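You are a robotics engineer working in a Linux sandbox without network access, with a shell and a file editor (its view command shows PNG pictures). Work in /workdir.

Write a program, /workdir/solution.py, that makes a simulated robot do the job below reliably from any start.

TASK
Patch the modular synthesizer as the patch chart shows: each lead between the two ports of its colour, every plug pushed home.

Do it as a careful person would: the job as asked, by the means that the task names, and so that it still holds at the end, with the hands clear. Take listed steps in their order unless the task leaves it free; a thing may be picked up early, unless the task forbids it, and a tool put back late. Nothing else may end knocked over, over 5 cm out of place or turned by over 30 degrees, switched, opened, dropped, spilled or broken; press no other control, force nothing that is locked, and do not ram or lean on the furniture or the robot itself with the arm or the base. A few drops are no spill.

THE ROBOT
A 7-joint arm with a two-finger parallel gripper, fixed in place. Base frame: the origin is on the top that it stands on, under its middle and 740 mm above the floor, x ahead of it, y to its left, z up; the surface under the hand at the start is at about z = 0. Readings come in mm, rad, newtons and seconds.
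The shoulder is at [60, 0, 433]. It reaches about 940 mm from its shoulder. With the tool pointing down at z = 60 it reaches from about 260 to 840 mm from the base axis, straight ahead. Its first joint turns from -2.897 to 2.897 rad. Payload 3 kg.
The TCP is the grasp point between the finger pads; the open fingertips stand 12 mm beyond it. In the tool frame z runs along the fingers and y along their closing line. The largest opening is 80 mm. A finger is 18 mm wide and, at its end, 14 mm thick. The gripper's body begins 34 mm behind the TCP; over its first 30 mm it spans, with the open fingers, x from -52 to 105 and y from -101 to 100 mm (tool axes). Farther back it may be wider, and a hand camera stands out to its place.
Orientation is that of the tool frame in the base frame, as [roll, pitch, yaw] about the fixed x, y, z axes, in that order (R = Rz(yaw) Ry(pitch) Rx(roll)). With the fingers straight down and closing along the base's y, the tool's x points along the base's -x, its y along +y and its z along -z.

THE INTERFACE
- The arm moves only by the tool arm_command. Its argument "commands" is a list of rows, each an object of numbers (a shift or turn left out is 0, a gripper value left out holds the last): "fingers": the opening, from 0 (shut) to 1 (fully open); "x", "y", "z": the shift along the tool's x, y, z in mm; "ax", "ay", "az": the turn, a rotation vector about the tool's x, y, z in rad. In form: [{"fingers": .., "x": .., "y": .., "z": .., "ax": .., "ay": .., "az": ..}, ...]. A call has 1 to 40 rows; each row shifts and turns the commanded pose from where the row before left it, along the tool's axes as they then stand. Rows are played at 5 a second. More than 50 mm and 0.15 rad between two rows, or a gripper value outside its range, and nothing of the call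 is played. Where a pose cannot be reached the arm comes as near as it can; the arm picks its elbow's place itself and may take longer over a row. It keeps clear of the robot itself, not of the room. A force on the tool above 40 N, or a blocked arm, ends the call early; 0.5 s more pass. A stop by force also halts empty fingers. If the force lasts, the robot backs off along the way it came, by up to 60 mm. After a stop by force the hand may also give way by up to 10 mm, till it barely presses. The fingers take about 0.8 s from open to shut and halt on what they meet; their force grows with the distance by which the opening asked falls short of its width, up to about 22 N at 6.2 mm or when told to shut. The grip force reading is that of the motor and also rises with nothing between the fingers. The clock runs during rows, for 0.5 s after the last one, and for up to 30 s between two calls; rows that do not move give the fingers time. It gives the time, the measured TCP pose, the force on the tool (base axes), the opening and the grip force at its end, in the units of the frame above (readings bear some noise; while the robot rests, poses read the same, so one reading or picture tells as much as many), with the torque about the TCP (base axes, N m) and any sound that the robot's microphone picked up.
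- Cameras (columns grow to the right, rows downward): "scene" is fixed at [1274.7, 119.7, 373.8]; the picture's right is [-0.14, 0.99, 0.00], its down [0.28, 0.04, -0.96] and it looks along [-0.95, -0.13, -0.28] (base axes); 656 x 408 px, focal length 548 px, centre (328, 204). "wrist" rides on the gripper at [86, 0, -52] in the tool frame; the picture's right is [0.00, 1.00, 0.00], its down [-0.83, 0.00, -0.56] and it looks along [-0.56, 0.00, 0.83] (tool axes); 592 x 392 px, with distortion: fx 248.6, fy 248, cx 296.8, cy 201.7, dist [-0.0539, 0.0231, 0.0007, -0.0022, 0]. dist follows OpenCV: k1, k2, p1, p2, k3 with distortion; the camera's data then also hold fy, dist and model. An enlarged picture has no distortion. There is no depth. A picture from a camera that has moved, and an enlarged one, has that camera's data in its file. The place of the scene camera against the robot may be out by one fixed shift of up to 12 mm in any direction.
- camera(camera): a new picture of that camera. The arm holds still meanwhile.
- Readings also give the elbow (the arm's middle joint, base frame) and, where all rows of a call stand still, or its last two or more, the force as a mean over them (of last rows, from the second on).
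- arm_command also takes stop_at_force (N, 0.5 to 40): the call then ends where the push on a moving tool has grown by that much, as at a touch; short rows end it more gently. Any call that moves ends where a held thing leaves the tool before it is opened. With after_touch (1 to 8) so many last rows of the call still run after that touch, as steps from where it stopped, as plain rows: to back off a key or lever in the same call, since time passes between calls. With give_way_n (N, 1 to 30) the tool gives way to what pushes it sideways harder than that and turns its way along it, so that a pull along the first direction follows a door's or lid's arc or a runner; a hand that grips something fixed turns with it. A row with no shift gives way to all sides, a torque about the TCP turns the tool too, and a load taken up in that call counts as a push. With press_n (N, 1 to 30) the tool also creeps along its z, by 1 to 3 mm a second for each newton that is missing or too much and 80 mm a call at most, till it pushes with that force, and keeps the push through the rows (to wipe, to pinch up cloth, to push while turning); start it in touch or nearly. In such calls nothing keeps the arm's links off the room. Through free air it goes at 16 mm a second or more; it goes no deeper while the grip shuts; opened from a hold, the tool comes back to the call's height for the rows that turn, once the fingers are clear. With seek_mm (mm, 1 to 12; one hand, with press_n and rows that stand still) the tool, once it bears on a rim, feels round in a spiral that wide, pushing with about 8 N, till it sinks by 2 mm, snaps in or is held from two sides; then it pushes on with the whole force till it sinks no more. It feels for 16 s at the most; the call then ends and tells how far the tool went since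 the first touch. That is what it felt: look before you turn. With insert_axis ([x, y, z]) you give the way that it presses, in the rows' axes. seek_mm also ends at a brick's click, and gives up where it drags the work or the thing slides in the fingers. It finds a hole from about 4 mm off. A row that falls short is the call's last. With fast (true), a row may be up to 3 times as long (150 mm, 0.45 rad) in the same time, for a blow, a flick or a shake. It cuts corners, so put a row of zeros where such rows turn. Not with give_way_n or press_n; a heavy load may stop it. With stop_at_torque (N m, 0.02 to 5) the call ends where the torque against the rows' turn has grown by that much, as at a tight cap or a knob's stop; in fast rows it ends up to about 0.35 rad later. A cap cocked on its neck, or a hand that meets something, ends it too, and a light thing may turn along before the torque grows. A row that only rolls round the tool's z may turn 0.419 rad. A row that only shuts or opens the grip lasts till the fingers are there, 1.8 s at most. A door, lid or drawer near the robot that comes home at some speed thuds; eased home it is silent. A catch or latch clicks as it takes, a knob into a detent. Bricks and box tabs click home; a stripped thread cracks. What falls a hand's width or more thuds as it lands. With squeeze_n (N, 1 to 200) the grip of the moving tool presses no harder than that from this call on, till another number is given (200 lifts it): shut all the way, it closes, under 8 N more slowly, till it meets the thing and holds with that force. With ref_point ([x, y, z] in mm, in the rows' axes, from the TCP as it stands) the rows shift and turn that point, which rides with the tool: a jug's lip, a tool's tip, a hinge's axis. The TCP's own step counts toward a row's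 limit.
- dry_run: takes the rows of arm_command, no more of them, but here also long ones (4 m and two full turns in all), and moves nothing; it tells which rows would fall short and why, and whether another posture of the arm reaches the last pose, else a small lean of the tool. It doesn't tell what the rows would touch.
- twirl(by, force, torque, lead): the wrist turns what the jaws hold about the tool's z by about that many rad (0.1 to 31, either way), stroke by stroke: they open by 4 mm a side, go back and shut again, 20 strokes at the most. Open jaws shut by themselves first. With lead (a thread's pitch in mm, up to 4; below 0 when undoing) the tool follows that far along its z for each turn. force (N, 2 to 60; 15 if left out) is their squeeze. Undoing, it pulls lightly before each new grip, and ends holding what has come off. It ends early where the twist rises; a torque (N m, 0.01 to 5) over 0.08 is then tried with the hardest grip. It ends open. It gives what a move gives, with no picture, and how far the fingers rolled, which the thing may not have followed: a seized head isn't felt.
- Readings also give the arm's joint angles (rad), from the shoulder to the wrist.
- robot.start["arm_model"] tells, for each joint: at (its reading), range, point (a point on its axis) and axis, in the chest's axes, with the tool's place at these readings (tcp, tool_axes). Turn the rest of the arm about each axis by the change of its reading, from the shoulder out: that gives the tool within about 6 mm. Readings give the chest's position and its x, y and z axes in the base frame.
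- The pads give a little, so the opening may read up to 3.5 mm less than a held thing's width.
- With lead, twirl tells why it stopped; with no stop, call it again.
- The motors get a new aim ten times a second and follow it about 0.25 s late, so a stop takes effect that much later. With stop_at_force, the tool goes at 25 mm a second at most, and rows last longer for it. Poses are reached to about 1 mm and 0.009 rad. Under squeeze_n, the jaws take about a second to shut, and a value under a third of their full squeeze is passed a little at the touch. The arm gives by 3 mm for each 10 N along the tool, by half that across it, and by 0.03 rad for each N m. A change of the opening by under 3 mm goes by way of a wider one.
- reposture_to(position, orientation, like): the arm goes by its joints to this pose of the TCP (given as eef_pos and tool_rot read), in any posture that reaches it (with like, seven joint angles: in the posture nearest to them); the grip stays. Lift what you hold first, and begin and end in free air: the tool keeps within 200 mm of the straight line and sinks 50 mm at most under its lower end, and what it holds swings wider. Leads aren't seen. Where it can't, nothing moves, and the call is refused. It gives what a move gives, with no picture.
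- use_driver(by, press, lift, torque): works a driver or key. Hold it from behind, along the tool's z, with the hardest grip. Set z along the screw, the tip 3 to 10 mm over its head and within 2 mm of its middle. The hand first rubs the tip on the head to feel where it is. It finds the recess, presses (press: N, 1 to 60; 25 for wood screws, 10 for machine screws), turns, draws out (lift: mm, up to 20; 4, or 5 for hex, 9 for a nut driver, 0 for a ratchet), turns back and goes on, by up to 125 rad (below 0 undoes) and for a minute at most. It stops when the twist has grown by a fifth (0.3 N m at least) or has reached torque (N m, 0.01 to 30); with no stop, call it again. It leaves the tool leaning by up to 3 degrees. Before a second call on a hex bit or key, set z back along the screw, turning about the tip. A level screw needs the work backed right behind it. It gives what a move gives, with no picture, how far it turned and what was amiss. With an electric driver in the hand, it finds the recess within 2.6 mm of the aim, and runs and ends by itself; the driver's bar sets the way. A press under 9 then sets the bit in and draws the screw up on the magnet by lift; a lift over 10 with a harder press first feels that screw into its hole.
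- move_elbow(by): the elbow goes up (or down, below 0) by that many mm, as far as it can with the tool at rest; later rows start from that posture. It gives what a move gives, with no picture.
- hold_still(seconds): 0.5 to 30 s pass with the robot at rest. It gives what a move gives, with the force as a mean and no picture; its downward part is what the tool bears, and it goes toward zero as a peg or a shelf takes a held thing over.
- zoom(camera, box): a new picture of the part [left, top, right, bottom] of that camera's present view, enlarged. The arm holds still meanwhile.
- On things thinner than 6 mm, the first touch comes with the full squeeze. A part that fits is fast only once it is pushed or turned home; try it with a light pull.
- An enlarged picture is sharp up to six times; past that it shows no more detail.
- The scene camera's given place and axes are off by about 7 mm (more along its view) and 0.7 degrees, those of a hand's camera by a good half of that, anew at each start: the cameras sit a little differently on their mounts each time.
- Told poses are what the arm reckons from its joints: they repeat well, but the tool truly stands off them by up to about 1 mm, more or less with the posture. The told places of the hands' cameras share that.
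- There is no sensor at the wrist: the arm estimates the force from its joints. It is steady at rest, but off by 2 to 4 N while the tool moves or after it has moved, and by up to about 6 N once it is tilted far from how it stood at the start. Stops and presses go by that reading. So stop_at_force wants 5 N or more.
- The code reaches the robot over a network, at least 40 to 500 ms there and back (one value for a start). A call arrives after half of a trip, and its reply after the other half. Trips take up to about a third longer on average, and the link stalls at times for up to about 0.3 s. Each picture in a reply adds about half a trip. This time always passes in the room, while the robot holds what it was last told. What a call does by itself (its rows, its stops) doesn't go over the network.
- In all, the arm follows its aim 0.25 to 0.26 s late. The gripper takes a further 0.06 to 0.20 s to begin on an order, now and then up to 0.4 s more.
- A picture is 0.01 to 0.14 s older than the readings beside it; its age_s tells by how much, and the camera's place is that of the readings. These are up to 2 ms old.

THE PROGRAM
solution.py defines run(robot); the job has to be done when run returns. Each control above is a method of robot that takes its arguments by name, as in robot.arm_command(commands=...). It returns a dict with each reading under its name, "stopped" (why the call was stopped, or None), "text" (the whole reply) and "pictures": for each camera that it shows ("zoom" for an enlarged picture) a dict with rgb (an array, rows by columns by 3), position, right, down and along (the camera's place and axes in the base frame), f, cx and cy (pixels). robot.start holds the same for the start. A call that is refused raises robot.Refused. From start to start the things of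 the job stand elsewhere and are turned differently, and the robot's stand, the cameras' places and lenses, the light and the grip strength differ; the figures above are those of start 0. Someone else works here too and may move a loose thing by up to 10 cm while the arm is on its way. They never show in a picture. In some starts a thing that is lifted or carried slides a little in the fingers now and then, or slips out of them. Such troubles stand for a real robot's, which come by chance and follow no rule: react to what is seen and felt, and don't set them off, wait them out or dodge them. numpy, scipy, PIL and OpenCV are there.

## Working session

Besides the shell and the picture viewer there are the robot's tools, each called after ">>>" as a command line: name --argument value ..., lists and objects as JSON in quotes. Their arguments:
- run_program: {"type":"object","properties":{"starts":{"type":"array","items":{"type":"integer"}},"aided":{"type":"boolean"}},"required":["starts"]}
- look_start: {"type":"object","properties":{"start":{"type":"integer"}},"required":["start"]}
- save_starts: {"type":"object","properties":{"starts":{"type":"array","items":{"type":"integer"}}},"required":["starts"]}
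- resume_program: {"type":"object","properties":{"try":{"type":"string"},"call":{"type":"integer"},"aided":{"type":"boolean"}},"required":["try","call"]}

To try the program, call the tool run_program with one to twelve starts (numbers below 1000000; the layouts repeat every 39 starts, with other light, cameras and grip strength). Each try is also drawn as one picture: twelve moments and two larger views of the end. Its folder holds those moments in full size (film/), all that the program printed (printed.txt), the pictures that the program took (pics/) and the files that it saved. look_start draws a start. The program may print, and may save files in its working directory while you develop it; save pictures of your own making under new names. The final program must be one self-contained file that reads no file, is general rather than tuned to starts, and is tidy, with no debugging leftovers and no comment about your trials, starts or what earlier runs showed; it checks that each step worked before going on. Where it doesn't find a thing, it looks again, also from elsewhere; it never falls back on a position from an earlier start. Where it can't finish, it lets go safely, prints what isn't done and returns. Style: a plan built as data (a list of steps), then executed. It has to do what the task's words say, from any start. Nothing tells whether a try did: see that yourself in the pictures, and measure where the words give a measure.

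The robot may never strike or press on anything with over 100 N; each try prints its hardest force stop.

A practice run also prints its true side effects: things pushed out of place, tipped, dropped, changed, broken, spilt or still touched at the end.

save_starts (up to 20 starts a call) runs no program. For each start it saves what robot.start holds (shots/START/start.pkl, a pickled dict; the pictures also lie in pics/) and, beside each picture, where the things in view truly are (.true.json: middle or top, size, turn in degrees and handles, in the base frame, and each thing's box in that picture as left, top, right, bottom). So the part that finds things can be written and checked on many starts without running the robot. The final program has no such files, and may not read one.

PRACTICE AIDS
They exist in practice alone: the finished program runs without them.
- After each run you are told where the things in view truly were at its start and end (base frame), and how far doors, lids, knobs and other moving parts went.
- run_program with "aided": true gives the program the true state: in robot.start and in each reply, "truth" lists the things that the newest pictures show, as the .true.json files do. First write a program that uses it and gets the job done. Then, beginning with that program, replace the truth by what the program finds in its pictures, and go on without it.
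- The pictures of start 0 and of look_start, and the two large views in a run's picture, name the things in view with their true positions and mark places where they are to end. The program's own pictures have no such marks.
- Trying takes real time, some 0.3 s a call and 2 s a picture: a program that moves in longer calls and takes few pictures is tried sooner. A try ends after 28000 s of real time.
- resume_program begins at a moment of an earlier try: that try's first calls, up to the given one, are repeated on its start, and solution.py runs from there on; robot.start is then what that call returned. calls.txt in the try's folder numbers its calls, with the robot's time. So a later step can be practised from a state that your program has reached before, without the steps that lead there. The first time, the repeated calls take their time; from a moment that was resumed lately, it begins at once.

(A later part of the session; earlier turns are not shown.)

```bash
cd /workdir; cat src/e_plan.py
```

```text
# ---------------------------------------------------------------- room for the hand

def box_surface(low, high, spacing):
    ticks = [np.linspace(a, b, int(np.ceil((b - a) / spacing)) + 1) for a, b in zip(low, high)]
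    points = np.array(list(itertools.product(*ticks)))
    return points[(np.isclose(points, low) | np.isclose(points, high)).any(1)]


def box_distance(points, low, high):
    low, high = np.asarray(low), np.asarray(high)
    beyond = [np.maximum(low[..., k] - points[..., k], points[..., k] - high[..., k]) for k in range(3)]
    return np.sqrt(sum(np.maximum(b, 0) ** 2 for b in beyond)) + np.minimum(np.max(beyond, axis=0), 0)


def from_hands(points, hands, boxes):
    """For each pose of the hand, how far each point is from the nearest of these boxes on it."""
    local = np.array([hand.local(points) for hand in hands], np.float32)
    return np.min([box_distance(local, low, high) for low, high in boxes.astype(np.float32)], axis=0)


def brushing(cable, hands):
    """For each pose: about how many of the cable's points the hand touches or has between its fingers."""
    boxes = np.vstack([BODY_BOXES, [[FINGER_BOXES[1, 0], FINGER_BOXES[0, 1]]]])
    return np.clip(1 - from_hands(cable, hands, boxes) / 7, 0, 1.5).sum(1)


def beads(spots, height, radius):
    """Upright rods as balls: rows of x, y, z and radius."""
    return np.reshape([[*(spot + UP * z), radius] for spot in spots for z in np.linspace(0, height, 6)], (-1, 4))


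BODY_POINTS = np.vstack([box_surface(low, high, 14 if high[2] > -100 else 45) for low, high in BODY_BOXES])
FINGER_POINTS = np.vstack([box_surface(low, high, 9) for low, high in FINGER_BOXES])


class Room:
    """What the hand and the arm have to keep clear of: blocks and rigid balls, and, if they can, cables."""

    def __init__(self, bench, panel, chart, floor, filled=(), cables=()):
        self.bench, self.panel, self.floor, base = bench, panel, floor, Pose(np.zeros(3), np.eye(3))
        self.blocks = [(base, [-2000, -2000, -100], [2000, 2000, floor]), *((base, low, high) for low, high in STAND_BOXES)]
        self.blocks += [block for block in ((panel, CASE_LOW, CASE_HIGH), (bench, SHELF_LOW, SHELF_HIGH), (chart, CARD_LOW, CARD_HIGH))
                        if block[0]]
        self.cables = np.vstack([np.zeros((0, 3)), *cables])
        if panel:
            self.jacks = [panel.place(jack_spot(port)) for port in filled]
            self.balls = np.vstack([beads(panel.place(knob_spots()), KNOB_HEIGHT - 6, KNOB_RADIUS),
                                    beads(self.jacks, BODY_LENGTH, BARREL_RADIUS)])

    def gaps(self, points):
        """The distance of each point from the nearest block."""
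        return np.min([box_distance(frame.local(points), low, high) for frame, low, high in self.blocks], axis=0)

    def settled(self, plug):
        """The plug resting on what lies under it, if it was measured to do nearly that."""
        radii = np.array([TIP_RADIUS, BARREL_RADIUS, BARREL_RADIUS]) * np.linalg.norm(plug.axis[:2])
        gap = self.gaps(plug.front - np.outer([-TIP_LENGTH, 0, BARREL_LENGTH], plug.axis) - np.outer(radii, UP)).min()
        return Plug(plug.front - UP * gap, plug.axis) if -4 < gap < 2.5 else plug

    def crowding(self, hands):
        """For each pose: 0 with ample room, more as it gets tight, infinite where the hand would touch a rigid thing."""
        fingers, body = (np.minimum(self.gaps(np.array([hand.place(points) for hand in hands])).min(1),
                                    (from_hands(self.balls[:, :3], hands, boxes) - self.balls[:, 3]).min(1))
                         for points, boxes in ((FINGER_POINTS, FINGER_BOXES), (BODY_POINTS, BODY_BOXES)))
        cost = excess(14 - body, 5) + excess(5 - fingers, 5) + brushing(self.cables, hands) / 14
        return np.where((fingers > 0.5) & (body > 2), cost, np.inf)

    def crowding_along(self, path):
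        return self.crowding([pose for pose in poses_along(path, 40) if pose.at[2] < 290] or path[-1:]).max()

    def snagging(self, tips):
        """The cost of an upright plug's tip going through these places, where it might hook a cable or pin it down."""
        swept = np.vstack([np.linspace(start, end, 12) for start, end in zip(tips, tips[1:])])
        near = self.cables[np.linalg.norm(self.cables - tips[-1], axis=1) < 130]
        return np.clip(1.5 - distances(near, swept + UP * TIP_LENGTH / 2).min(1) / 10, 0, 1).sum() / 1.5


# ---------------------------------------------------------------- grips and routes

Grip = namedtuple("Grip", "cost plug hand held")
Route = namedtuple("Route", "grip side descent lift carry leaving")

# Angles in degrees between plug and fingers, with their costs. Above 0 the tip points to the camera's side.
SLANTS = {36: 0.4, 40: 0.1, 43: 0, 48: 0.1, 54: 0.4, 60: 1, -45: 3, -54: 2.7, -62: 2.4, -72: 2, -84: 2}
# Angles in degrees from the synthesizer's front at which a lead's free end may be laid, with their costs.
TRAILS = {0: 0, -15: 0.3, 15: 0.3, -30: 0.8, 30: 0.8, -45: 1.8, 45: 1.8, -60: 3, 60: 3, -80: 5}
# Heights of the tip as it arrives above the jack, with their costs: over the cables, or under them.
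ARRIVALS = {25: 0, 7: 0.6, 70: 0.8}


def held_plug(slant, depth):
    """A plug in the tool frame, at `slant` to the fingers, whose corner reaches `depth` past its axis."""
    axis = np.array([np.sin(abs(slant)), np.cos(slant)])
    point = FINGER_CORNER * [-1, 1] - depth * np.array([-axis[1], axis[0]])
    enters, leaves = (-FINGER_CORNER[0] - point[0]) / axis[0], np.min((FINGER_CORNER - point) / axis)
    x, z = point + axis * ((enters + leaves) / 2 + GRIP_SPOT)
    return Plug(np.array([x * np.sign(slant), 0, z]), np.array([np.sin(slant), 0, np.cos(slant)]))


def hand_holding(held, plug, side):
    """The hand pose at which `held` coincides with `plug`, the hand leaning out to `side` of it."""
    return Pose(plug.front, axes_from(plug.axis, side)) @ Pose(held.front, axes_from(held.axis, -UP)).inverse()


def hand_over(held, spot, side):
    """The hand pose at which the held plug stands upright with its tip at the spot."""
    return hand_holding(held, Plug(spot + UP * TIP_LENGTH, -UP), side)


def before(hand, by):
    """The pose on the way down to a grip."""
    return hand.shifted(unit(UP - hand.axes[:, 2]) * by)


def grips_for(plug, cable, room):
    """Ways to take hold of a loose plug: rolled round it, or askew, so that the pads turn it as they shut.

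    A hand that pushes the plug's own cable moves the plug, so that costs as much as touching other leads.
    """
    upper, spot = unit(UP - plug.axis * plug.axis[2] + 1e-6), plug.front - plug.axis * GRIP_SPOT
    if abs(plug.axis[2]) > 0.8:
        stances = [(roll, 0, 0) for roll in range(-180, 180, 20)]
    else:
        stances = [(roll, skew, (roll / 40) ** 2 + (skew / 14) ** 2) for roll in (0, -12, 12, -25, 25) for skew in (0, -12, 12, -22, 22)]
    cables = np.vstack([cable[np.linalg.norm(cable - spot, axis=1) > 28], room.cables[np.linalg.norm(room.cables - spot, axis=1) < 50]])
    depths, grips = np.array([10.5, 9, 7, 5.2, 4.2, 3.4]), []
    for (slant, penalty), (roll, skew, awkwardness) in itertools.product(SLANTS.items(), stances):
        axis = turn(upper * np.radians(skew)) @ plug.axis
        helds = [held_plug(np.radians(slant), depth) for depth in depths]
        hands = [hand_holding(held, Plug(spot + axis * GRIP_SPOT, axis), turn(axis * np.radians(roll)) @ upper) for held in helds]
        costs = room.crowding(hands) + (depths[0] - depths) / 5
        best = np.argmin(costs)
        touching = brushing(cables, [before(hands[best], by) for by in (0, 12, 25, 45)]).max()
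        grips.append(Grip(costs[best] + penalty + awkwardness + touching, plug, hands[best], helds[best]))
    return [grip for grip in grips if np.isfinite(grip.cost)]


def swing_between(start, goal):
    return wrapped(heading_of(goal) - heading_of(start))


def arrivals(start, jack, direction, room):
    """The tip's last places on its way from `start`, coming in from that direction, with their costs."""
    for height, cost in ARRIVALS.items():
        tips = [jack + direction * 65 + UP * (height + 20), jack + direction * 30 + UP * (height + 3), jack + UP * height]
        yield cost + room.snagging([start, *tips, jack]), tips


def free_carries(held, jack, side, room):
    """Paths for a lead's first plug: set the hanging end down, then draw the plug to above the jack."""
    for (angle, cost), reach, swing in itertools.product(TRAILS.items(), (205, 170), (0, -0.6, 0.6, -1.2, 1.2)):
        trail, first_side = turn(UP * np.radians(angle)) @ -room.panel.axes[:, 1], turn(UP * swing) @ side
        if max(trail @ side, trail @ first_side) > 0.35 or not 290 < np.linalg.norm((jack + trail * 150)[:2]) < 740:
            continue
        landing = jack + trail * reach
        start = landing + first_side * 55 - UP * (room.gaps(landing + UP * 20) - 20).clip(0, PANEL_HEIGHT - MAT_THICKNESS)
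        crossed = distances(room.jacks, np.linspace(jack, landing, 12)).min(1)
        rest = room.panel.local(jack + trail * 135)
        cost += excess(45 - crossed, 22).sum() + (205 - reach) / 60 + abs(swing) * 0.7
        cost += excess(trail @ side + 0.5, 0.4)  # the hand pushes the cable away from its own side
        cost += excess(MAT_FRONT + 45 - room.bench.local([landing, start])[:, 1].min(), 25)
        cost += excess(70 - box_distance(rest, CASE_LOW, CASE_HIGH), 15) if rest[1] < CASE_LOW[1] + 20 or abs(rest[0]) > 150 else 0
        for extra, tips in arrivals(start + UP * 120, jack, unit((start - jack) * [1, 1, 0]), room):
            sides = [turn(UP * swing * share) @ side for share in (1, 1, 0.3, 0.1, 0)]
            yield cost + extra, list(zip([start + UP * 180, start + UP * 120, *tips], sides))


def tethered_carries(grip, jack, side, room, anchor):
    """Paths for a lead's second plug, within the cable's reach of the first."""
    forwards, start = -room.panel.axes[:, 1], tip_of(grip.plug)
    for swing, out, height in itertools.product((0, -0.9, 0.9), (0, 60), (50, 130)):
        direction = turn(UP * swing) @ side
        stage = jack + direction * 85 + forwards * out + UP * height
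        span = np.linalg.norm(stage + UP * TIP_LENGTH - anchor)
        cost = abs(swing) / 3 + out / 100 + height / 200 + excess(span - 0.8 * CABLE_LENGTH, 15)
        cost += room.snagging([start + UP * 35, (start + stage) / 2 + UP * height / 2, stage])
        for extra, tips in arrivals(stage, jack, direction, room):
            yield cost + extra, [(tip, side) for tip in (stage, *tips)]


def ways_out(hand, room):
    """From a thing that was let go to a hub, with their costs; the hand turns only once it is above the leads."""
    back = hand.shifted(-hand.axes[:, 2] * 45)
    clears = ((0, hand.shifted(-hand.axes[:, 2] * 100)), (0.2, back.shifted(UP * 40)))
    ways = [(cost + extra, [back, clear, clear.at_height(max(clear.at[2], ABOVE_LEADS)), hub])
            for (cost, hub), (extra, clear) in itertools.product(hubs_for(hand), clears)]
    return [(cost + room.crowding_along(way), way) for cost, way in ways]


def ways_in(hand, room):
    """From a hub down to a grip, with their costs; the last pose but one is for a last look at the plug."""
    near = before(hand, 70)
    ways = [(cost, [hub, Pose(near.at, between(near, hub).axes).at_height(max(near.at[2] + 20, 220)), near, hand])
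            for cost, hub in hubs_for(hand)]
    return [(cost + room.crowding_along(way[:3]), way) for cost, way in ways]


class Planner:
    """A best-first search for the way to grip a plug and bring it to the jack.

    `anchor` is the jack of the lead's other end, if that is in; routes that are like the `failed` ones cost more.
    Each stage checks one more part of a route and yields what may follow, with the least that it can cost.
    The arm's joints are followed outwards from the seated plug, for each posture that reaches it.
    """

    def __init__(self, linkage, room, jack, anchor, failed):
        self.linkage, self.room, self.jack, self.anchor, self.failed = linkage, room, jack, anchor, failed
        self.sides = [turn(UP * angle) @ room.panel.axes[:, 1] for angle in np.radians(np.arange(0, 360, 10))]
        self.slants, self.crowdings, self.stances = set(), {}, {}

    def best_route(self, grips):
        order, queue = itertools.count(), []
        likeness = [sum(np.exp(-np.linalg.norm(grip.hand.axes - route.grip.hand.axes) / 0.5) for route in self.failed) for grip in grips]
        found = [(grip.cost + 5 * like, partial(self.take, grip.cost + 5 * like, grip)) for grip, like in zip(grips, likeness)]
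        for count in range(2500):
            for cost, stage in found:
                if np.isfinite(cost):
                    heapq.heappush(queue, (cost, next(order), stage))
            if not queue:
                break
            cost, _, stage = heapq.heappop(queue)
            if isinstance(stage, Route):
                trace("route", "slant %.0f" % np.degrees(np.arctan2(stage.grip.held.axis[0], stage.grip.held.axis[2])), "skew %.0f" % np.degrees(stage.grip.plug.axis @ stage.grip.hand.axes[:, 1]), "lean %.0f" % np.degrees(wrapped(azimuth(stage.side) - azimuth(self.room.panel.axes[:, 1]))), "cost %.1f grip %.1f" % (cost, stage.grip.cost), "n", count, "via", *[((p.place(tip_of(stage.grip.held)) - self.jack) @ self.room.panel.axes).round() for p in (stage.carry[-4], stage.carry[-2])])  #DEV
                return stage
            found = stage()
        trace("route none", count, len(grips))  #DEV
        return None

    def strains(self, postures, path):
        track = self.linkage.follow(postures, path)
        return self.linkage.strain(track, self.room), track[-1]

    def take(self, cost, grip):
        """Check the way to the grip. A first plug needs only the best grip of each slant."""
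        if tuple(grip.held.axis) in self.slants:
            return
        postures = self.linkage.postures(grip.hand)
        if len(postures):
            ways = [(extra + self.strains(postures, way[::-1])[0].min(), way) for extra, way in ways_in(grip.hand, self.room)]
            extra, descent = min(ways, key=lambda item: item[0])
            yield cost + extra, partial(self.lean, cost + extra, grip, descent)

    def lean(self, cost, grip, descent):
        """Choose the side that the hand leans to at the jack."""
        slant = tuple(grip.held.axis)
        if slant in self.slants:
            return
        if self.anchor is None:
            self.slants.add(slant)
        hands = [hand_over(grip.held, self.jack - UP * TIP_LENGTH, side) for side in self.sides]
        if tuple(grip.held.front) not in self.crowdings:
            self.crowdings[tuple(grip.held.front)] = self.room.crowding(hands)
        for side, seated, crowding in zip(self.sides, hands, self.crowdings[tuple(grip.held.front)]):
            total = cost + crowding + (swing_between(grip.hand, seated) / (4 if self.anchor is None else 1.2)) ** 2
            total += sum(1.5 * np.exp(-np.linalg.norm(side - route.side) / 0.4) for route in self.failed)
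            yield total, partial(self.seat, total, Route(grip, side, descent, [], None, [seated]))

    def seat(self, cost, route):
        """Check the way out from the jack, and choose the carry."""
        (seated,), stance = route.leaving, tuple(np.r_[route.grip.held.axis, route.side])
        if stance not in self.stances:
            postures, ways = self.linkage.postures(seated), ways_out(seated, self.room)
            strains = np.array([extra + self.strains(postures, [seated] + way)[0] for extra, way in ways])
            easy = np.isfinite(strains).any(0)
            self.stances[stance] = postures[easy], strains.min(0)[easy], [ways[k][1] for k in strains.argmin(0)[easy]]
        postures, strains, exits = self.stances[stance]
        if self.anchor is None:
            carries = free_carries(route.grip.held, self.jack, route.side, self.room)
        else:
            carries = tethered_carries(route.grip, self.jack, route.side, self.room, self.anchor)
        for extra, places in sorted(carries, key=lambda carry: carry[0])[:12] if len(postures) else []:
            costs = cost + extra + strains
            yield costs.min(), partial(self.carry, costs, route, places, postures, exits)

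    def carry(self, costs, route, places, postures, exits):
        """Check the carry, and choose the hub that the arm comes from."""
        hand, carry = route.grip.hand, [hand_over(route.grip.held, tip, side) for tip, side in places]
        if self.anchor is not None:
            lifted = hand.shifted(UP * 35 + unit((self.anchor - route.grip.plug.front) * [1, 1, 0] + 1e-6) * 8)
            carry = [lifted, between(lifted, carry[0]).at_height(max(carry[0].at[2], lifted.at[2]))] + carry
        crowding = self.room.crowding_along(carry)
        if not np.isfinite(crowding):
            return
        strains, postures = self.strains(postures, route.leaving + carry[::-1])
        costs = costs + crowding + strains / 2
        if self.anchor is None:
            hub, above = route.descent[:2]
            lift = [hand.shifted(UP * 40), Pose(hand.at, above.axes).at_height(200), hub]
            starts = [(extra, [hub], route._replace(lift=lift, carry=[hub] + carry)) for extra, hub in hubs_for(carry[0])]
        else:
            starts = [(0, route.descent, route._replace(carry=carry))]
            starts += [(0.5, way, route._replace(carry=carry, descent=way)) for _, way in ways_in(hand, self.room)]
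        for extra, way, whole in starts:
            yield costs.min() + extra, partial(self.begin, costs + extra, whole, postures, exits, way + carry[:1])

    def begin(self, costs, route, postures, exits, way):
        costs = costs + self.strains(postures, way[::-1])[0] / 2
        yield costs.min(), route._replace(leaving=route.leaving + exits[np.argmin(costs)])


def lengths_along(cable, start):
    """About how much cable there is from `start` to each of its points."""
    spans = distances(np.vstack([start, cable]), np.vstack([start, cable]))
    lengths = dijkstra(np.where(spans < 28, spans, 0), indices=0)
    return np.where(np.isfinite(lengths), lengths, spans[0])[1:]


def pinches_for(cable, spot, room):
    """The cable's points and hand poses that pinch it there from above, best first: near the spot, with room, where it runs level."""
    pinches = []
    for k in np.unique(cable // 14, axis=0, return_index=True)[1]:
        piece = cable[np.linalg.norm(cable - cable[k], axis=1) < 14]
        direction = np.linalg.svd(piece - piece.mean(0))[2][0]
        for heading in azimuth(direction) + np.array([0, np.pi]) if distances(room.jacks, cable[k] - UP * 25).min(initial=99) > 35 else []:
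            hand = Pose(piece.mean(0), hand_axes(heading, 0))
            hand = hand.shifted(UP * max(room.floor + FINGER_CORNER[1] + 1.5 - hand.at[2], 0))
            pinches.append((room.crowding([hand])[0] + np.linalg.norm(cable[k] - spot) / 30 + 4 * abs(direction[2]), k, hand))
    return [(k, hand) for cost, k, hand in sorted(pinches, key=lambda pinch: pinch[0]) if np.isfinite(cost)]
```

```bash
cd /workdir; cat src/f_job.py
```

```text
# ---------------------------------------------------------------- the job

Step = namedtuple("Step", "action arguments")


class Job:
    """What is known of the scene, and the actions that the plan's steps name."""

    def __init__(self, robot):
        self.arm = Arm(robot)
        self.panel = self.pattern = self.chart = self.gains = None
        self.bench = None      # where the panel first stood, square to the mat and the shelf
        self.biases = [np.zeros(3)]  # by how much the seated plugs seemed to be off their jacks
        self.patch = {}        # colour -> its two ports
        self.filled = {}       # port -> colour of the plug that is home in it
        self.cables = {}       # colour -> points on that lead, as far as the last look showed it
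        self.whereabouts = {}  # colour -> where its loose plugs are expected
        self.failed = defaultdict(list)  # port -> routes that didn't work
        self.inspected = False           # whether all ports were looked at since a lead was last touched

    def jack(self, port):
        return self.panel.place(jack_spot(port))

    def anchors(self, colour):
        return [self.jack(port) for port in self.patch[colour] if port in self.filled]

    @property
    def backwards(self):
        return azimuth(self.panel.axes[:, 1])

    @property
    def table(self):
        return self.panel.at[2] - PANEL_HEIGHT if self.panel else 0.0

    def room(self, but=None):
        cables = [points for colour, points in self.cables.items() if colour != but]
        return Room(self.bench, self.panel, self.chart, self.table + MAT_THICKNESS, self.filled, cables)

    def in_free_air(self, points):
        """Which points lie where a lead can be."""
        gaps = Room(self.bench, self.panel, self.chart, self.table).gaps(points)
        return (gaps > 0.5) & (points[..., 2] < self.panel.at[2] + 170) & (self.chart.local(points)[..., 2] > 8)

    # -- looking

    def look_from(self, poses):
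        """A view from each of the poses that is in reach; the arm comes and goes by way of a hub."""
        arm, views = self.arm, []
        first, last = (pose if pose.at[2] > HUB_HEIGHT else hub_for(pose, tilted=True) for pose in (poses[0], poses[-1]))
        if not arm.prepare([first, poses[0]], [*poses[1:], last], self.room()):
            return [view for pose in poses for view in self.look_from([pose])] if len(poses) > 1 else []
        for pose in poses:
            arm.move(pose, opening=0)
            views.append(arm.look())
        arm.move(last)
        return views

    def look_at_panel(self, *places):
        """Views from these eyes in the panel's frame, each with its swing and pitch towards the back."""
        views = self.look_from([self.arm.looking(self.panel.place(eye), self.backwards + swing, pitch) for eye, swing, pitch in places])
        if len(views) < min(len(places), 3):
            raise Setback("too few views are in reach")
        return views

    def look_over(self, *spots):
        """Each colour's silhouettes in views along a zigzag from the first spot to the last; also takes stock."""
        local = self.panel.local(spots)
        y, height, pitch = (max(local[0, 1], -150) - 25, 215, 0.3) if local[0, 1] < -60 else (-20, 275, 0.05)
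        xs = np.arange(-400, 400, 10)
        radii = np.linalg.norm(self.panel.place([[[x, y - out, 0] for x in xs] for out in (0, 75, 200)])[..., :2], axis=-1)
        xs = xs[(radii[:2].min(0) > 330) & (radii.max(0) < 740)]
        low = np.clip(local[:, 0].min() - 70, xs.min(), xs.max() - 150)
        high = np.clip(local[:, 0].max() + 70, low + 150, xs.max())
        xs = np.linspace(low, high, max(int(round((high - low) / 85)) + 1, 3))
        xs = xs[::-1] if self.panel.local(self.arm.pose.at)[0] > xs.mean() else xs
        views = self.look_at_panel(*(((x, y - 75 * (k % 2), height + 15 * (k % 2)), 0, pitch + 0.2 * (k % 2)) for k, x in enumerate(xs)))
        return self.take_stock(views)

    def take_stock(self, views):
        """Note where the panel stands and the cables run, and revise which ports are filled where the views leave no doubt."""
        panel, spots = follow_panel(views, self.panel, self.pattern), [jack_spot(port) for port in PORTS]
        if np.linalg.norm(panel.place(spots) - self.panel.place(spots), axis=1).max() > 1.8:
            trace("MOVED", self.panel.local(panel.at), np.degrees(azimuth(panel.axes[:, 0] @ self.panel.axes)))  #DEV
            self.panel = panel
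        silhouettes = {colour: [Silhouette(view, colour, self.gains) for view in views] for colour in self.patch}
        for colour, ports in self.patch.items():
            self.cables[colour] = find_cable(silhouettes[colour], self.in_free_air)
            rises = [rise_in(silhouettes[colour], self.jack(port)) for port in ports]
            if any(r != np.inf for r in rises) or any(p in self.filled for p in ports): trace("rises", colour, *[r if r is None else round(r, 1) for r in rises])  #DEV
            for port, rise in zip(ports, rises):
                if rise is not None and rise < 1.2:
                    self.filled[port] = colour
                elif rise is not None and rise > 2.8 and self.filled.pop(port, None):
                    trace("UNFILLED", colour, port, rise)  #DEV
                    self.whereabouts[colour] = self.jack(port)
        return silhouettes

    def loose_end(self, colour):
        """Where the last look showed the free end of a lead that has one plug in, or the middle of any other."""
        cable, anchors = self.cables[colour], self.anchors(colour)
        if len(cable) < 8:
            return self.whereabouts.get(colour, self.panel.place([0, -130, 0]))
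        if len(anchors) == 1:
            return cable[np.argmax(lengths_along(cable, anchors[0] + UP * BODY_LENGTH))]
        return np.median(cable, axis=0)

    # -- survey

    def find_panel(self):
        """Find the panel roughly in the pictures at hand, or else by swivelling the hand; then look at it from above."""
        arm = self.arm
        matches = [match_panel(View(picture)) for picture in arm.robot.start["pictures"].values()]
        arm.move(arm.pose.at_height(max(arm.pose.at[2], HUB_HEIGHT)), opening=0)
        for swing, tilt in ((0, 0), (-0.9, 0.3), (0.9, 0.3), (0, 0.6)):
            if max(score for score, _ in matches) < 0.66:
                pose = Pose(arm.pose.at, hand_axes(azimuth(arm.pose.at) + np.pi + swing, tilt)).at_height(HUB_HEIGHT + 50)
                arm.move(pose)
                matches.append(match_panel(arm.look()))
        score, panel = max(matches, key=lambda match: match[0])
        trace("match", [m[0] for m in matches], panel and panel.at)  #DEV
        if score < 0.55:
            raise Setback("the synthesizer wasn't found")
        self.bench = self.panel = panel
        views = self.look_from([arm.looking(panel.place([0, -40, 330]), azimuth(panel.at) + np.pi)])
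        for score, panel in map(match_panel, views):
            trace("match", score, panel and panel.at)  #DEV
            if score > 0.6:
                self.bench = self.panel = panel
        return views

    def survey(self):
        arm = self.arm
        self.bench = self.panel = self.chart = None
        overhead = self.find_panel()
        ahead = self.look_at_panel(((90, -70, 300), 0.25, 0.65), ((0, -20, 330), 0, 0.75), ((-90, -70, 300), -0.25, 0.65))
        down = self.look_at_panel(((-130, -110, 270), -0.3, 0.15), ((0, -160, 290), 0, 0.15), ((130, -110, 270), 0.3, 0.15), ((0, -60, 290), 0, 0))
        self.panel = align_columns(overhead + down, self.panel)
        for reach in (14, 4):
            self.panel, arm.correction = adjust_panel(overhead + ahead + down, self.panel, arm.correction, reach)
        self.bench, self.gains, self.pattern = self.panel, white_gains(down, self.panel), panel_print(down, self.panel)
        face, readings = find_chart(ahead, self.panel), []
        for view in ahead:
            with contextlib.suppress(Setback):
                readings.append(read_chart(view, face, self.gains))
        if not readings or any(patch != readings[0][0] for patch, _ in readings):
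            raise Setback("the chart couldn't be read")
        self.patch, self.chart = readings[0]
        self.take_stock(down)
        self.whereabouts = {colour: self.loose_end(colour) for colour in self.patch}

    # -- one plug

    def search(self, colour, port):
        """The lead's loose plugs, and the views of them: first where they are expected, then all about the synthesizer."""
        def wanted(points):
            free = [np.linalg.norm(points - anchor - UP * 18, axis=-1) > 22 for anchor in self.anchors(colour)]
            return np.all([self.in_free_air(points), *free], axis=0)

        looked, places = [], [self.panel.place([x, y, 0]) for y in (-130, 0) for x in (0, -170, 170)]
        for _ in range(4):
            looked.append(self.whereabouts[colour])
            silhouettes = self.look_over(looked[-1], self.jack(port))[colour]
            plugs = [] if port in self.filled else [self.room().settled(plug) for plug in find_plugs(silhouettes, wanted)]
            self.whereabouts[colour] = np.mean([middle_of(plug) for plug in plugs], axis=0) if plugs else self.loose_end(colour)
            if plugs or port in self.filled:
                break
            if distances(looked, self.whereabouts[colour]).min() < 40:
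                if len(self.cables[colour]) > 25 and len(looked) > 1:
                    break
                self.whereabouts[colour] = places[np.argmax(distances(places, looked).min(1).clip(0, 120))]
        return plugs, silhouettes

    def pick(self, colour, route, silhouettes):
        arm, (_, plug, hand, held) = self.arm, route.grip
        arm.move(*route.descent[1:-1], opening=OPENING)
        nearest = sorted(silhouettes, key=lambda silhouette: np.linalg.norm(silhouette.view.pose.at - plug.front))[:3]
        closer, shares = fit_plug(nearest + [Silhouette(arm.look(), colour, self.gains)], plug)
        trace("pick", colour, self.panel.local(plug.front), plug.axis @ self.panel.axes, "refit", closer.front - plug.front, shares, "held", held.front)  #DEV
        if shares[-1] < 0.5 or np.linalg.norm(closer.front - plug.front) > 8:
            raise Setback(f"the {colour} plug isn't where it was seen")
        closer = self.room().settled(closer)
        hand = Pose(closer.front, axes_from(closer.axis, hand.axes[:, 1])) @ Pose(plug.front, axes_from(plug.axis, hand.axes[:, 1])).inverse() @ hand
        arm.move(before(hand, 14), step=25)
        if not arm.feel(hand, force=12, step=5) and arm.miss(hand) > 2.5:
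            raise Setback(f"something lay in the hand's way to the {colour} plug")
        snapshot(self, "grip")  #DEV
        arm.fingers(0)
        trace("grip", arm.opening, arm.pose.at - hand.at)  #DEV
        if not 8.7 < arm.opening < 12:
            raise Setback(f"the fingers missed the {colour} plug's barrel")

    def check_hold(self, colour):
        if self.arm.opening < 7:
            raise Setback(f"the {colour} plug slipped out of the fingers")

    def measure(self, colour, held):
        self.check_hold(colour)
        return fit_held(*self.arm.look_between_fingers(held.front - held.axis * 10), held)

    def insert(self, colour, jack, route, room):
        """Feel for the jack and push the plug in; tells whether it snapped home, if it went in at all.

        Further tries aim nearer and farther, the way that the camera judges worst.
        """
        arm, nominal, side = self.arm, route.grip.held, route.side
        jack = jack + np.median(self.biases, axis=0)
        for offset in (-0.4, -0.4, -5, 4, -9, 8):
            held, aim = self.measure(colour, nominal), jack + side * offset
            if held.axis @ nominal.axis < 0.96 or not np.isfinite(room.crowding([hand_over(held, aim - UP * 8, side)])[0]):
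                raise Setback(f"the {colour} plug has slid too far in the fingers")
            arm.move(hand_over(held, aim + UP * 7, side), step=12)
            arm.move(hand_over(held, aim + UP * 2.5, side), step=8)
            snapshot(self, "aim")  #DEV
            sank, snapped = arm.press_down(11, 4.5)
            if sank and not snapped:
                _, snapped = arm.press_down(18, 1)
            self.check_hold(colour)
            off = arm.pose.place(held.front) - jack
            trace("seek", off @ self.panel.axes, snapped, "bias", np.median(self.biases, axis=0) @ self.panel.axes)  #DEV
            if snapped:
                self.biases.append(np.median(self.biases, axis=0) + (off * [1, 1, 0]).clip(-1.5, 1.5))
                return True
            stands = arm.pose.carry(self.measure(colour, nominal))
            off = stands.front - jack
            trace("stands", off @ self.panel.axes, stands.axis)  #DEV
            if sank and -3 < off[2] < 9.5 and np.linalg.norm(off[:2]) < 6 and stands.axis[2] < -0.97:
                return self.push_again(colour, jack, route, off[2])
            arm.move(arm.pose.shifted(UP * max(TIP_LENGTH + 9 - off[2], 9)), step=12)
        raise Setback(f"the {colour} plug didn't find its jack")

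    def push_again(self, colour, jack, route, rise):
        """Take a new, unstrained grip of a plug that stands about `rise` above home, and push."""
        arm, nominal = self.arm, route.grip.held
        arm.fingers(BARREL_RADIUS * 2 + 7)
        arm.move(hand_over(nominal, jack + UP * (max(rise, 3) - TIP_LENGTH), route.side), step=8)
        arm.fingers(0)
        self.check_hold(colour)
        return arm.press_down(22, 1)[1]

    def put_back(self, route, room, carried):
        """Take a plug that is still in the fingers back to where it lay."""
        arm = self.arm
        arm.fingers(0)
        if arm.opening < 2:
            return
        if route.lift and carried:
            arm.back_along(route.carry)
            if not arm.prepare(route.lift[::-1], [], room):
                return arm.move(*route.carry[1:3], route.carry[2].shifted(-UP * 90), step=20)
        arm.back_along([route.grip.hand.shifted(UP * 4)] + (route.lift or route.carry))

    def bring(self, colour, jack, route, room):
        """Carry the gripped plug to the jack and insert it, or else put it back."""
        arm, carried = self.arm, False
        try:
            if route.lift:
                arm.move(*route.lift, step=30)
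                if not arm.prepare(route.carry + route.leaving[:1], route.leaving[1:], room):
                    raise Setback("the way to the jack is out of reach")
                carried = True
                arm.move(route.carry[1], step=25)
            snapshot(self, "carry")  #DEV
            arm.move(*route.carry[2 if route.lift else 0:], step=18)
            return self.insert(colour, jack, route, room)
        except Setback as setback:  #DEV
            trace("TROUBLE", setback)  #DEV
            snapshot(self, "setback")  #DEV
            self.put_back(route, room, carried)  #DEV
            raise  #DEV
        except Setback:
            self.put_back(route, room, carried)
            raise

    def plug_in(self, colour, port):
        known, self.inspected = set(self.filled), False
        plugs, silhouettes = self.search(colour, port)
        arm, jack = self.arm, self.jack(port)
        if port in self.filled:
            return
        if known - set(self.filled):
            raise Setback("a plug has come out again")
        for other, cable in self.cables.items():
            if other != colour and (distances(cable, [jack + UP * 3, jack + UP * 10]).min(1) < 9).sum() > 1:
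                self.shift_cable(other, jack)
                raise Setback(f"the {other} lead lay over the jack")
        anchor, room, cable = next(iter(self.anchors(colour)), None), self.room(but=colour), self.cables[colour]
        grips = [grip for plug in plugs for grip in grips_for(plug, cable, room)]
        route = Planner(arm.linkage, room, jack, anchor, self.failed[port]).best_route(grips)
        if route is None:
            self.shift_cable(colour, self.loose_end(colour))
            raise Setback(f"no {colour} plug lay where it could be taken")
        self.failed[port].append(route)
        ahead = (route.descent, route.lift) if route.lift else (route.descent + route.carry + route.leaving[:1], route.leaving[1:])
        if not arm.prepare(*ahead, room):
            raise Setback("the way to the plug is out of reach")
        self.pick(colour, route, silhouettes)
        home = self.bring(colour, jack, route, room)
        if route.lift:
            self.whereabouts[colour] = jack + unit((route.carry[2].at - route.side * 55 - jack) * [1, 1, 0]) * 150
        if not home:
            raise Setback(f"the {colour} plug went in without a snap")
        arm.lean_down(2, 2, 0, 0, -4)  # the snap may come just short of the stop
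        self.filled[port] = colour
        self.failed[port].pop()
        snapshot(self, "in")  #DEV
        self.withdraw()
        snapshot(self, "done")  #DEV

    def shift_cable(self, colour, spot):
        """Pinch a lead near the spot and move it as far as its slack allows: a patched one up and back, any other to the front."""
        arm, room, cable = self.arm, self.room(but=colour), self.cables[colour]
        tops = [anchor + UP * BODY_LENGTH for anchor in self.anchors(colour)]
        slacks = [lengths_along(cable, top) for top in tops]
        x, y, _ = self.panel.local(np.mean(tops or [spot], axis=0))
        wish = self.panel.place([x, y + 70, 110] if len(tops) == 2 else [np.clip(x * 0.6, -110, 110), -185, -25])
        for k, hand in pinches_for(cable, spot, room)[:30]:
            goal = wish
            for top, slack in zip(tops, slacks):
                goal = top + (goal - top) * min(0.8 * slack[k] / np.linalg.norm(goal - top), 1)
            swing = wrapped(2 * (self.backwards - heading_of(hand))) / 2 if len(tops) == 1 else 0
            goal = Pose(goal, turn(UP * swing) @ hand.axes)
            height = max(hand.at[2], goal.at[2], self.panel.at[2] + (50 if tops else 110))
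            over = between(hand, goal) if tops else goal.shifted(self.panel.axes[:, 1] * 70)
            path = [hub_for(hand), hand.shifted(UP * 40), hand, hand.at_height(height), over.at_height(height), goal]
            if np.isfinite(room.crowding_along(path)) and arm.prepare(path, [hub_for(goal)], room):
                trace("shift", colour, self.panel.local(hand.at), self.panel.local(goal.at), [s[k] for s in slacks])  #DEV
                arm.move(path[1], opening=OPENING)
                arm.move(hand, step=10)
                arm.fingers(0)
                trace("pinch", arm.opening)  #DEV
                if arm.opening > 1:
                    arm.feel(*path[3:], force=7)
                    self.whereabouts[colour] = arm.pose.at
                return

    def shed_cable(self, attempt, start, room):
        """Give a cable that has caught on the fingers some slack, and step aside from it: each time another way."""
        arm = self.arm
        pull = arm.pose.at - start.at
        slack = arm.pose.shifted(-pull * min(25 / (np.linalg.norm(pull) + 1e-6), 1))
        away, across = level(azimuth(-slack.axes[:, 2])), slack.axes[:, 1]
        steps = [slack.shifted(by) for by in (UP * 45, away * 45, across * 25 + UP * 15, UP * 15 - across * 25)]
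        steps = [step for step in steps if np.isfinite(room.crowding_along([slack, step]))] or [slack]
        arm.feel(slack, steps[attempt % len(steps)], force=8)

    def withdraw(self):
        """Let go and rise to a hub. A light pull would drag the synthesizer, so the hand feels its way among the leads."""
        arm, room = self.arm, self.room()
        arm.fingers(OPENING - 5)
        for attempt in range(8):
            start = arm.pose
            if self.chart is None or start.at[2] > HUB_HEIGHT - 20:
                return
            cost, way = min(((cost + arm.strain(way, room), way) for cost, way in ways_out(start, room)), key=lambda item: item[0])
            trace("  withdraw", attempt, cost)  #DEV
            way = way if np.isfinite(cost) else [before(start, 20), before(start, 20).shifted(UP * 50)]
            with contextlib.suppress(Setback):
                if start.at[2] >= ABOVE_LEADS - 5 and arm.prepare([way[-1] if np.isfinite(cost) else hub_for(start)] * 2, [], room):
                    return
                if not arm.feel(*way[:3], force=max(6, 2 * attempt - 2)):
                    snapshot(self, "snag")  #DEV
                    self.shed_cable(attempt, start, room)
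                elif np.isfinite(cost):
                    arm.move(way[-1], step=35)

    def inspect(self):
        """Look at every port from the front and from above."""
        self.take_stock(self.look_at_panel(
            ((130, -130, 190), 0.3, 0.55), ((45, -170, 160), 0, 0.75), ((-45, -170, 160), 0, 0.75), ((-130, -130, 190), -0.3, 0.55),
            ((-60, -50, 270), 0, 0.1), ((60, -50, 270), 0, 0.1)))
        self.inspected = True

    def is_done(self, step):
        if step.action == "plug_in":
            return step.arguments[1] in self.filled
        return self.inspected if step.action == "inspect" else bool(self.patch)


def build_plan(patch):
    """A step for each plug: from right to left along the back row, so that no lead blocks a jack behind it."""
    plan = []
    for colour in sorted(patch, key=lambda colour: max((port.row, port.column) for port in patch[colour]), reverse=True):
        ports = sorted(patch[colour], key=lambda port: (port.row, abs(jack_spot(port)[0])), reverse=True)
        plan += [Step("plug_in", (colour, port)) for port in ports]
    return plan + [Step("inspect", ())]


def execute(job, plan, most_tries):
    """Always go on with the plan's first step that isn't done, or has come undone; gives the steps left undone."""
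    tries = Counter()
    while step := next((step for step in plan if not job.is_done(step) and tries[step] < most_tries), None):
        tries[step] += 1
        try:
            checkpoint(job, step)  #DEV
            getattr(job, step.action)(*step.arguments)
        except Setback as setback:
            trace("SETBACK", setback)  #DEV
            snapshot(job, "setback")  #DEV
            print(f"{step.action}: {setback}")
            job.withdraw()
    return [step for step in plan if not job.is_done(step)]


def run(robot):
    job = Job(robot)
    if execute(job, [Step("survey", ())], 4):
        print("Not done: no lead is patched, as the synthesizer or its chart couldn't be made out.")
        return
    left = execute(job, build_plan(job.patch), 12)
    for step in left:
        print("Not done:", step.action, *step.arguments)
    if not left:
        print("All the leads are patched.")
```

```bash
cd /workdir; cat dev/build.sh; cat dev/hooks.py; cat dev/mock.py; cat dev/t12.py; cat dev/t16.py; cat dev/ed.py; cat dev/sum.sh; cat dev/looks.py
```

```text
#!/bin/bash
# dev/build.sh dev "snap names" [run_folder call] | final
cd /workdir
if [ "$1" = final ]; then cat src/[a-z]_*.py | grep -v '#DEV$' > solution.py
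else cat src/[a-z]_*.py dev/hooks.py > solution.py; echo "SNAPS = '$2'.split()" >> solution.py
 if [ -n "$3" ]; then echo "RESUME = ('$3', $4)" >> solution.py; else echo "RESUME = None" >> solution.py; fi; fi
python3 -c "import ast;ast.parse(open('solution.py').read())" && wc -l solution.py
# ---- development hooks
import time, traceback, pickle, os
np.set_printoptions(precision=2, suppress=True, linewidth=200)
LIMIT, MOST = 1500, 6
_lines = []; _count = [0]; _t0 = time.time(); _calls = [0]
def trace(*a):
    _lines.append(" ".join(str(round(float(x), 3) if isinstance(x, (float, np.floating)) else x) for x in a).replace("array", "").replace("np.float64", ""))
    open("log.txt", "w").write("\n".join(_lines) + "\n")
def snapshot(job, name):
    if name not in SNAPS or job.panel is None: return
    r = job.arm.robot; pic = r.start["pictures"]["scene"]; P = job.panel.place([0, -50, 20]); d = P - pic["position"]; H, W = pic["rgb"].shape[:2]
    z = d @ pic["along"]; u = pic["cx"] + pic["f"] * (d @ pic["right"]) / z; v = pic["cy"] + pic["f"] * (d @ pic["down"]) / z
    w = min(W, 520 * pic["f"] / z); h = w * H / W; u = np.clip(u, w / 2, W - w / 2); v = np.clip(v, h / 2, H - h / 2)
    im = r.zoom(camera="scene", box=[float(x) for x in (u - w / 2, v - h / 2, u + w / 2, v + h / 2)])["pictures"]["zoom"]["rgb"]
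    _count[0] += 1; cv2.imwrite("s%02d_%s.png" % (_count[0], name), im[:, :, ::-1]); trace("snap", _count[0], name)
def _plain(x):
    if isinstance(x, dict): return {_plain(k): _plain(v) for k, v in x.items()}
    if isinstance(x, (Pose, Plug, Port)): return (type(x).__name__, tuple(x))
    if isinstance(x, (list, tuple)): return type(x)(_plain(v) for v in x)
    return x
def _rich(x):
    if isinstance(x, dict): return {_rich(k): _rich(v) for k, v in x.items()}
    if isinstance(x, tuple) and len(x) == 2 and isinstance(x[0], str) and x[0] in ("Pose", "Plug", "Port"): return globals()[x[0]](*x[1])
    if isinstance(x, (list, tuple)): return type(x)(_rich(v) for v in x)
    return x
_steps = []
def checkpoint(job, step):
    _steps.append(step)
    if job.arm.state["clock"] > LIMIT or _steps.count(step) > MOST: raise RuntimeError("dev limit")
    trace("STEP", step.action, *[a if isinstance(a, str) else "%d%s" % (a[0], "FB"[a[1]]) if isinstance(a, Port) else a for a in step.arguments], job.arm.state["clock"], "call", _calls[0])
    state = {k: v for k, v in vars(job).items() if k not in ("arm", "failed")}
    pickle.dump(dict(job=_plain(state), correction=job.arm.correction, state={k: v for k, v in job.arm.state.items() if k != "pictures"}), open("state%04d.pkl" % _calls[0], "wb"))
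class Counting:
    def __init__(self, robot, start): self._r, self.start, self.Refused = robot, start, robot.Refused
    def __getattr__(self, name):
        def call(**k):
            try: reply = getattr(self._r, name)(**k)
            finally: _calls[0] += 1
            if "heard" in reply["text"] and "press_n" not in k: trace("HEARD", [l for l in reply["text"].split("\n") if "heard" in l])
            return reply
        return call
_run, _Job = run, Job
def run(robot):
    global Job
    try:
        if RESUME:
            folder, call = RESUME; saved = pickle.load(open("/workdir/runs/%s/state%04d.pkl" % (folder, call), "rb")); _calls[0] = call
            start = pickle.load(open("/workdir/runs/%s/start.pkl" % folder, "rb"))
            def Job(r):
                job = _Job(r); vars(job).update(_rich(saved["job"])); job.arm.correction = saved["correction"]; job.arm.state = saved["state"]
                job.survey = lambda: None
                return job
        else: start = robot.start
        pickle.dump(dict(start), open("start.pkl", "wb"))
        _run(Counting(robot, start))
    except Exception: trace(traceback.format_exc())
    trace("real time", time.time() - _t0)
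"""offline mock: kinematics + planning only. usage: mock.py starts..."""
exec(open('/workdir/dev/offline.py').read())
VERB=os.environ.get('V')
def trace(*a):
    if a[0] in ('route','SETBACK','     try') or VERB: print('   ',*[round(float(x),2) if isinstance(x,(float,np.floating)) else x for x in a])
def snapshot(*a): pass
def checkpoint(*a): pass
PATCH=dict(red=((0,0),(1,0)),orange=((4,1),(5,0)),yellow=((1,1),(3,0)),green=((0,1),(2,0)),blue=((2,1),(4,0)),purple=((3,1),(5,1)))
U=dict(yellow=-220,blue=-132,purple=-44,red=44,green=132,orange=220)
class Fake:
    class Refused(Exception): pass
    def __init__(s,st): s.start=st; s.L=Linkage(st); s.q=np.array([st['joint angles']]); s.t=0; s.n=0; s.w=80; s.worst=9
    def state(s):
        at,ax,_,_=s.L.forward(s.q); return dict(eef_pos=at[0],tool_rot=Rotation.from_matrix(ax[0]).as_euler('xyz'),stopped=None,text='snap',clock=s.t,gripper_width=9.6,ft_force=[0,0,0],**{'joint angles':s.q[0]})
    def arm_command(s,commands,**o):
        at,ax,_,_=s.L.forward(s.q); p=Pose(at[0],ax[0])
        if 'press_n' in o: p=p.shifted(-UP*16.5); s.t+=4
        for r in commands:
            p=p@Pose(np.array([r.get(k,0) for k in 'xyz']),turn([r.get(k,0) for k in ('ax','ay','az')]))
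            for _ in range(2): s.q=s.L.towards(s.q,p)[0]
            s.worst=min(s.worst,s.L.margins(s.q)[0]); s.t+=.2; s.check()
        s.t+=.8; return s.state()
    def check(s):
        _,_,p,d=s.L.forward(s.q); B=s.L.BALLS; balls=B[:,:4]@p[:,[2,3,5,6]]+B[:,4:6]@d[:,[3,5]]; s.shelf=min(getattr(s,'shelf',999),(box_distance(s.panel.local(balls[0]),SHELF_LOW,SHELF_HIGH)-B[:,6]).min())
    def reposture_to(s,position,orientation,like): s.q=np.array([like]); s.n+=1; s.t+=5; return s.state()
def bez(P,n=45):
    t=np.linspace(0,1,n)[:,None]; return (1-t)**3*P[0]+3*t*(1-t)**2*P[1]+3*t*t*(1-t)*P[2]+t**3*P[3]
def mock(start,rng):
    st=pickle.load(open('/workdir/shots/%d/start.pkl'%start,'rb')); o,F=layout(start); panel=Pose(o,F); r=Fake(st); r.panel=panel; job=Job(r)
    job.arm.look=lambda:None
    r.check(); print('shelf at start %.0f'%r.shelf); job.arm.move(job.arm.pose.at_height(350)); job.bench=job.panel=panel
    n0=len(job.look_from([job.arm.looking(panel.place([0,-40,330]),azimuth(o)+np.pi)]))
    n1=len(job.look_at_panel(((90, -70, 300), 0.25, 0.65), ((0, -20, 330), 0, 0.75), ((-90, -70, 300), -0.25, 0.65)))
    n2=len(job.look_at_panel(((-130, -110, 270), -0.3, 0.15), ((0, -160, 290), 0, 0.15), ((130, -110, 270), 0.3, 0.15), ((0, -60, 290), 0, 0)))
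    print('survey views',n0,n1,n2,'shelf %.0f'%r.shelf); r.shelf=999
    n=F@unit([rng.uniform(-.09,.03),-.86,.5]); job.chart=Pose(panel.place([rng.uniform(45,80),rng.uniform(242,251),160]),axes_from(n,np.cross(UP,n)))
    job.patch={c:tuple(Port(*p) for p in v) for c,v in PATCH.items()}
    job.whereabouts={c:panel.place([u,-140,-42]) for c,u in U.items()}
    loose={}; shapes={}
    def note_cables(views):
        for c,u in U.items():
            a=job.anchors(c)
            if (c,len(a)) not in shapes:
                if not a:
                    loose[c]=[Plug(panel.place([u+d,-74,-40.5]),F[:,1]) for d in (-22,22)]
                    shapes[c,0]=panel.place(bez(np.array([[u-22,-76,-42],[u-28,-275,-44],[u+28,-275,-44],[u+22,-76,-42]]),60))
                elif len(a)==1:
                    tr=turn(UP*rng.uniform(-.25,.25))@unit((job.whereabouts[c]-a[0])*[1,1,0]); at=a[0]+tr*rng.uniform(125,175); inc=np.radians(rng.uniform(22,42))
                    l=panel.local(at); at[2]=(57 if abs(l[0])<179 and -41<l[1]<83 else 11)+1.5; ax=turn(UP*rng.uniform(-.5,.5))@tr*np.cos(inc)-UP*np.sin(inc)
                    loose[c]=[Plug(at-ax*14,ax)]; shapes[c,1]=bez(np.array([at-ax*14,at-ax*130,a[0]+UP*190+np.cross(UP,tr)*rng.uniform(-70,70),a[0]]))
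                else:
                    f=F[:,1]*rng.uniform(-50,70); shapes[c,2]=bez(np.array([a[0],a[0]+UP*150+f,a[1]+UP*150+f,a[1]]))
            job.cables[c]=shapes[c,len(a)]
        if len(views)<3: print('views',len(views))
        return {c:[c] for c in U}
    job.take_stock=note_cables; job.measure=lambda c,h:h
    def pick(colour,route,s): job.arm.move(*route.descent[1:])
    job.pick=pick
    def shift(c,spot): raise Setback('shift '+c)
    job.shift_cable=shift
    global find_plugs
    find_plugs=lambda s,w:loose[s[0]]
    for step in build_plan(job.patch):
        t=time.time(); r.worst=9; t0=r.t
        if step.arguments: print('%-6s %d%s'%(step.arguments[0],step.arguments[1][0],'FB'[step.arguments[1][1]]),end='')
        try: getattr(job,step.action)(*step.arguments)
        except Setback as e:
            print('  FAIL',e)
            if step.arguments: job.filled[step.arguments[1]]=step.arguments[0]; job.whereabouts[step.arguments[0]]=job.jack(step.arguments[1])-F[:,1]*150
        if r.worst<.08 or time.time()-t>12: print('       margin %.2f cpu %.1f'%(r.worst,time.time()-t))
    print('sim time',round(r.t),'repostures',r.n,'shelf gap',round(r.shelf))
if __name__=='__main__':
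    for s in sys.argv[1:]:
        print('== start',s); mock(int(s),np.random.default_rng(int(s)))
exec(open('/workdir/dev/looks.py').read())
_tr=trace
def trace(*a):
    if os.environ.get('V'): _tr(*a)
for run in sys.argv[1:]:
    for k,g in enumerate(groups(run)):
        job,views=setup(run,g)
        if job is None: continue
        t=time.time(); sil=[Silhouette(v,g[1],job.gains) for v in views]
        ps=find_plugs(sil,wanted_for(job,g[1]))
        print(run,k,g[1],len(views),'anch',len(job.anchors(g[1])),'%.1fs'%(time.time()-t),*['| %s %s'%(job.panel.local(p.front).round(),p.axis@job.panel.axes) for p in ps])
exec(open('/workdir/dev/looks.py').read())
sc=[0]
def trace(*a):
    if a[0]=='follow': sc[0]=a[1]
for run in sys.argv[1:]:
    gs=groups(run); job=load(run,gs[0][0])
    files=sorted(glob.glob('/workdir/runs/%s/pics/*_wrist.png'%run)); files=[f for f in files if '000_' not in f and int(os.path.basename(f)[:3])<=gs[0][0]+1][-4:]
    ref=panel_print([View(pic(f),job.arm.correction) for f in files],job.panel); cv2.imwrite('/tmp/ref.png',np.clip(128+ref*200,0,255))
    out=[]
    for g in gs:
        job,views=setup(run,g); t=time.time()
        try: p=follow_panel(views,job.panel,ref)
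        except Setback: out.append('LOST %.2f'%sc[0]); continue
        d=job.panel.inverse()@p; out.append('%.2f(%.1f %.1f %.1f)'%(sc[0],d.at[0],d.at[1],azimuth(d.axes[:,0])*137))
        for c,ports in job.patch.items():
            sils=[Silhouette(v,c,job.gains) for v in views]
            for q in ports:
                if q in job.filled:
                    r=rise_in(sils,(p if np.linalg.norm(d.at)>3 else job.panel).place(jack_spot(q)))
                    if r is not None and r>2.5: out.append('%s %s %.1f'%(c,tuple(q),r))
    print(run,*out,'cpu %.1f'%(time.time()-t))
def edit(p,*pairs):
    s=open(p).read()
    for a,b in pairs:
        if isinstance(a,tuple):
            i=s.index(a[0]); j=s.index(a[1],i) if a[1] else len(s); s=s[:i]+b+s[j:]
        else:
            assert s.count(a)==1,(a,s.count(a)); s=s.replace(a,b)
    open(p,'w').write(s)
#!/bin/bash
# compact log: dev/sum.sh RUN_startN [width]
grep -v '  cand\|  move\|^read\|^adjust\|^match\|^follow\|  prepare\|^chart\|  reposture\|^  rise\|  withdraw\|^rises\|^held\|^pick\|^grip\|^  File\|^    \|^Traceback\|^$\|^ \[\|^snap.*\(aim\|done\|grip\)' /workdir/runs/$1/log.txt | python3 -c "
import sys,re
out=''
for l in sys.stdin:
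    l=l.strip()
    if l.startswith('STEP'): w=l.split(); out+='\n'+(w[2][0].upper()+w[3] if w[1]=='plug_in' else w[1])+' t%s c%s:'%(w[-3].split('.')[0],w[-1]); continue
    if l.startswith('route s'): w=l.split(); l='s%s l%s c%s h%s'%(w[2],w[6],w[8],l.split()[-1].strip('.]'))
    elif l.startswith('press'):
        m=re.search(r'touch: \[(.*?)\]',l); l='p%s%s%s(%s)'%(l.split()[1],'S' if 'sank' in l else 'F' if 'limit' in l else '-','!' if 'snap' in l else '',m.group(1).split(',')[-1].strip() if m else '')
    elif l.startswith('seek'): l='off'+re.sub(r'(\.\d)\d',r'\1',re.sub(r' +',' ',l[5:l.index(']')+1]))
    elif l.startswith('snap'): l='[s%s]'%l.split()[1]
    else: l='{'+re.sub(r' +',' ',l.replace('; the commanded pose is now the measured one',''))[:170]+'}'
    out+=' '+l
print(out)" | cut -c1-${2:-700}
exec(open('/workdir/dev/replay.py').read())
import re
def groups(run):
    """(state call, colour, port, [pic files]) for each group of >=3 consecutive wrist looks after a plug_in step"""
    calls=[l.split() for l in open('/workdir/runs/%s/calls.txt'%run) if l[0].isdigit()]
    cams=[int(c[0]) for c in calls if c[3] in('camera','zoom')]
    files=[f for f in sorted(glob.glob('/workdir/runs/%s/pics/*.png'%run),key=lambda f:int(os.path.basename(f).split('_')[0])) if '000_' not in f]
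    steps=[(int(m.group(3)),m.group(1),Port(int(m.group(2)[0]),'FB'.index(m.group(2)[1]))) for m in re.finditer(r'STEP plug_in (\w+) (\w\w) \S+ call (\d+)',open('/workdir/runs/%s/log.txt'%run).read())]
    gs=[]
    for c,f in zip(cams,files):
        if 'wrist' not in f: continue
        if gs and c-gs[-1][-1][0]==2: gs[-1].append((c,f))
        else: gs.append([(c,f)])
    out=[]
    for g in gs:
        st=[s for s in steps if s[0]<=g[0][0]]
        if len(g)>=3 and st and os.path.exists('/workdir/runs/%s/state%04d.pkl'%(run,st[-1][0])): out.append((*st[-1],[f for _,f in g]))
    return out
def setup(run,g):
    call,colour,port,files=g
    try: job=load(run,call)
    except Exception: return None,None
    return job,[View(pic(f),job.arm.correction) for f in files]
def wanted_for(job,colour):
    def wanted(points):
        free=[np.linalg.norm(points-anchor-UP*18,axis=-1)>22 for anchor in job.anchors(colour)]
        return np.all([job.in_free_air(points),*free],axis=0)
    return wanted
```

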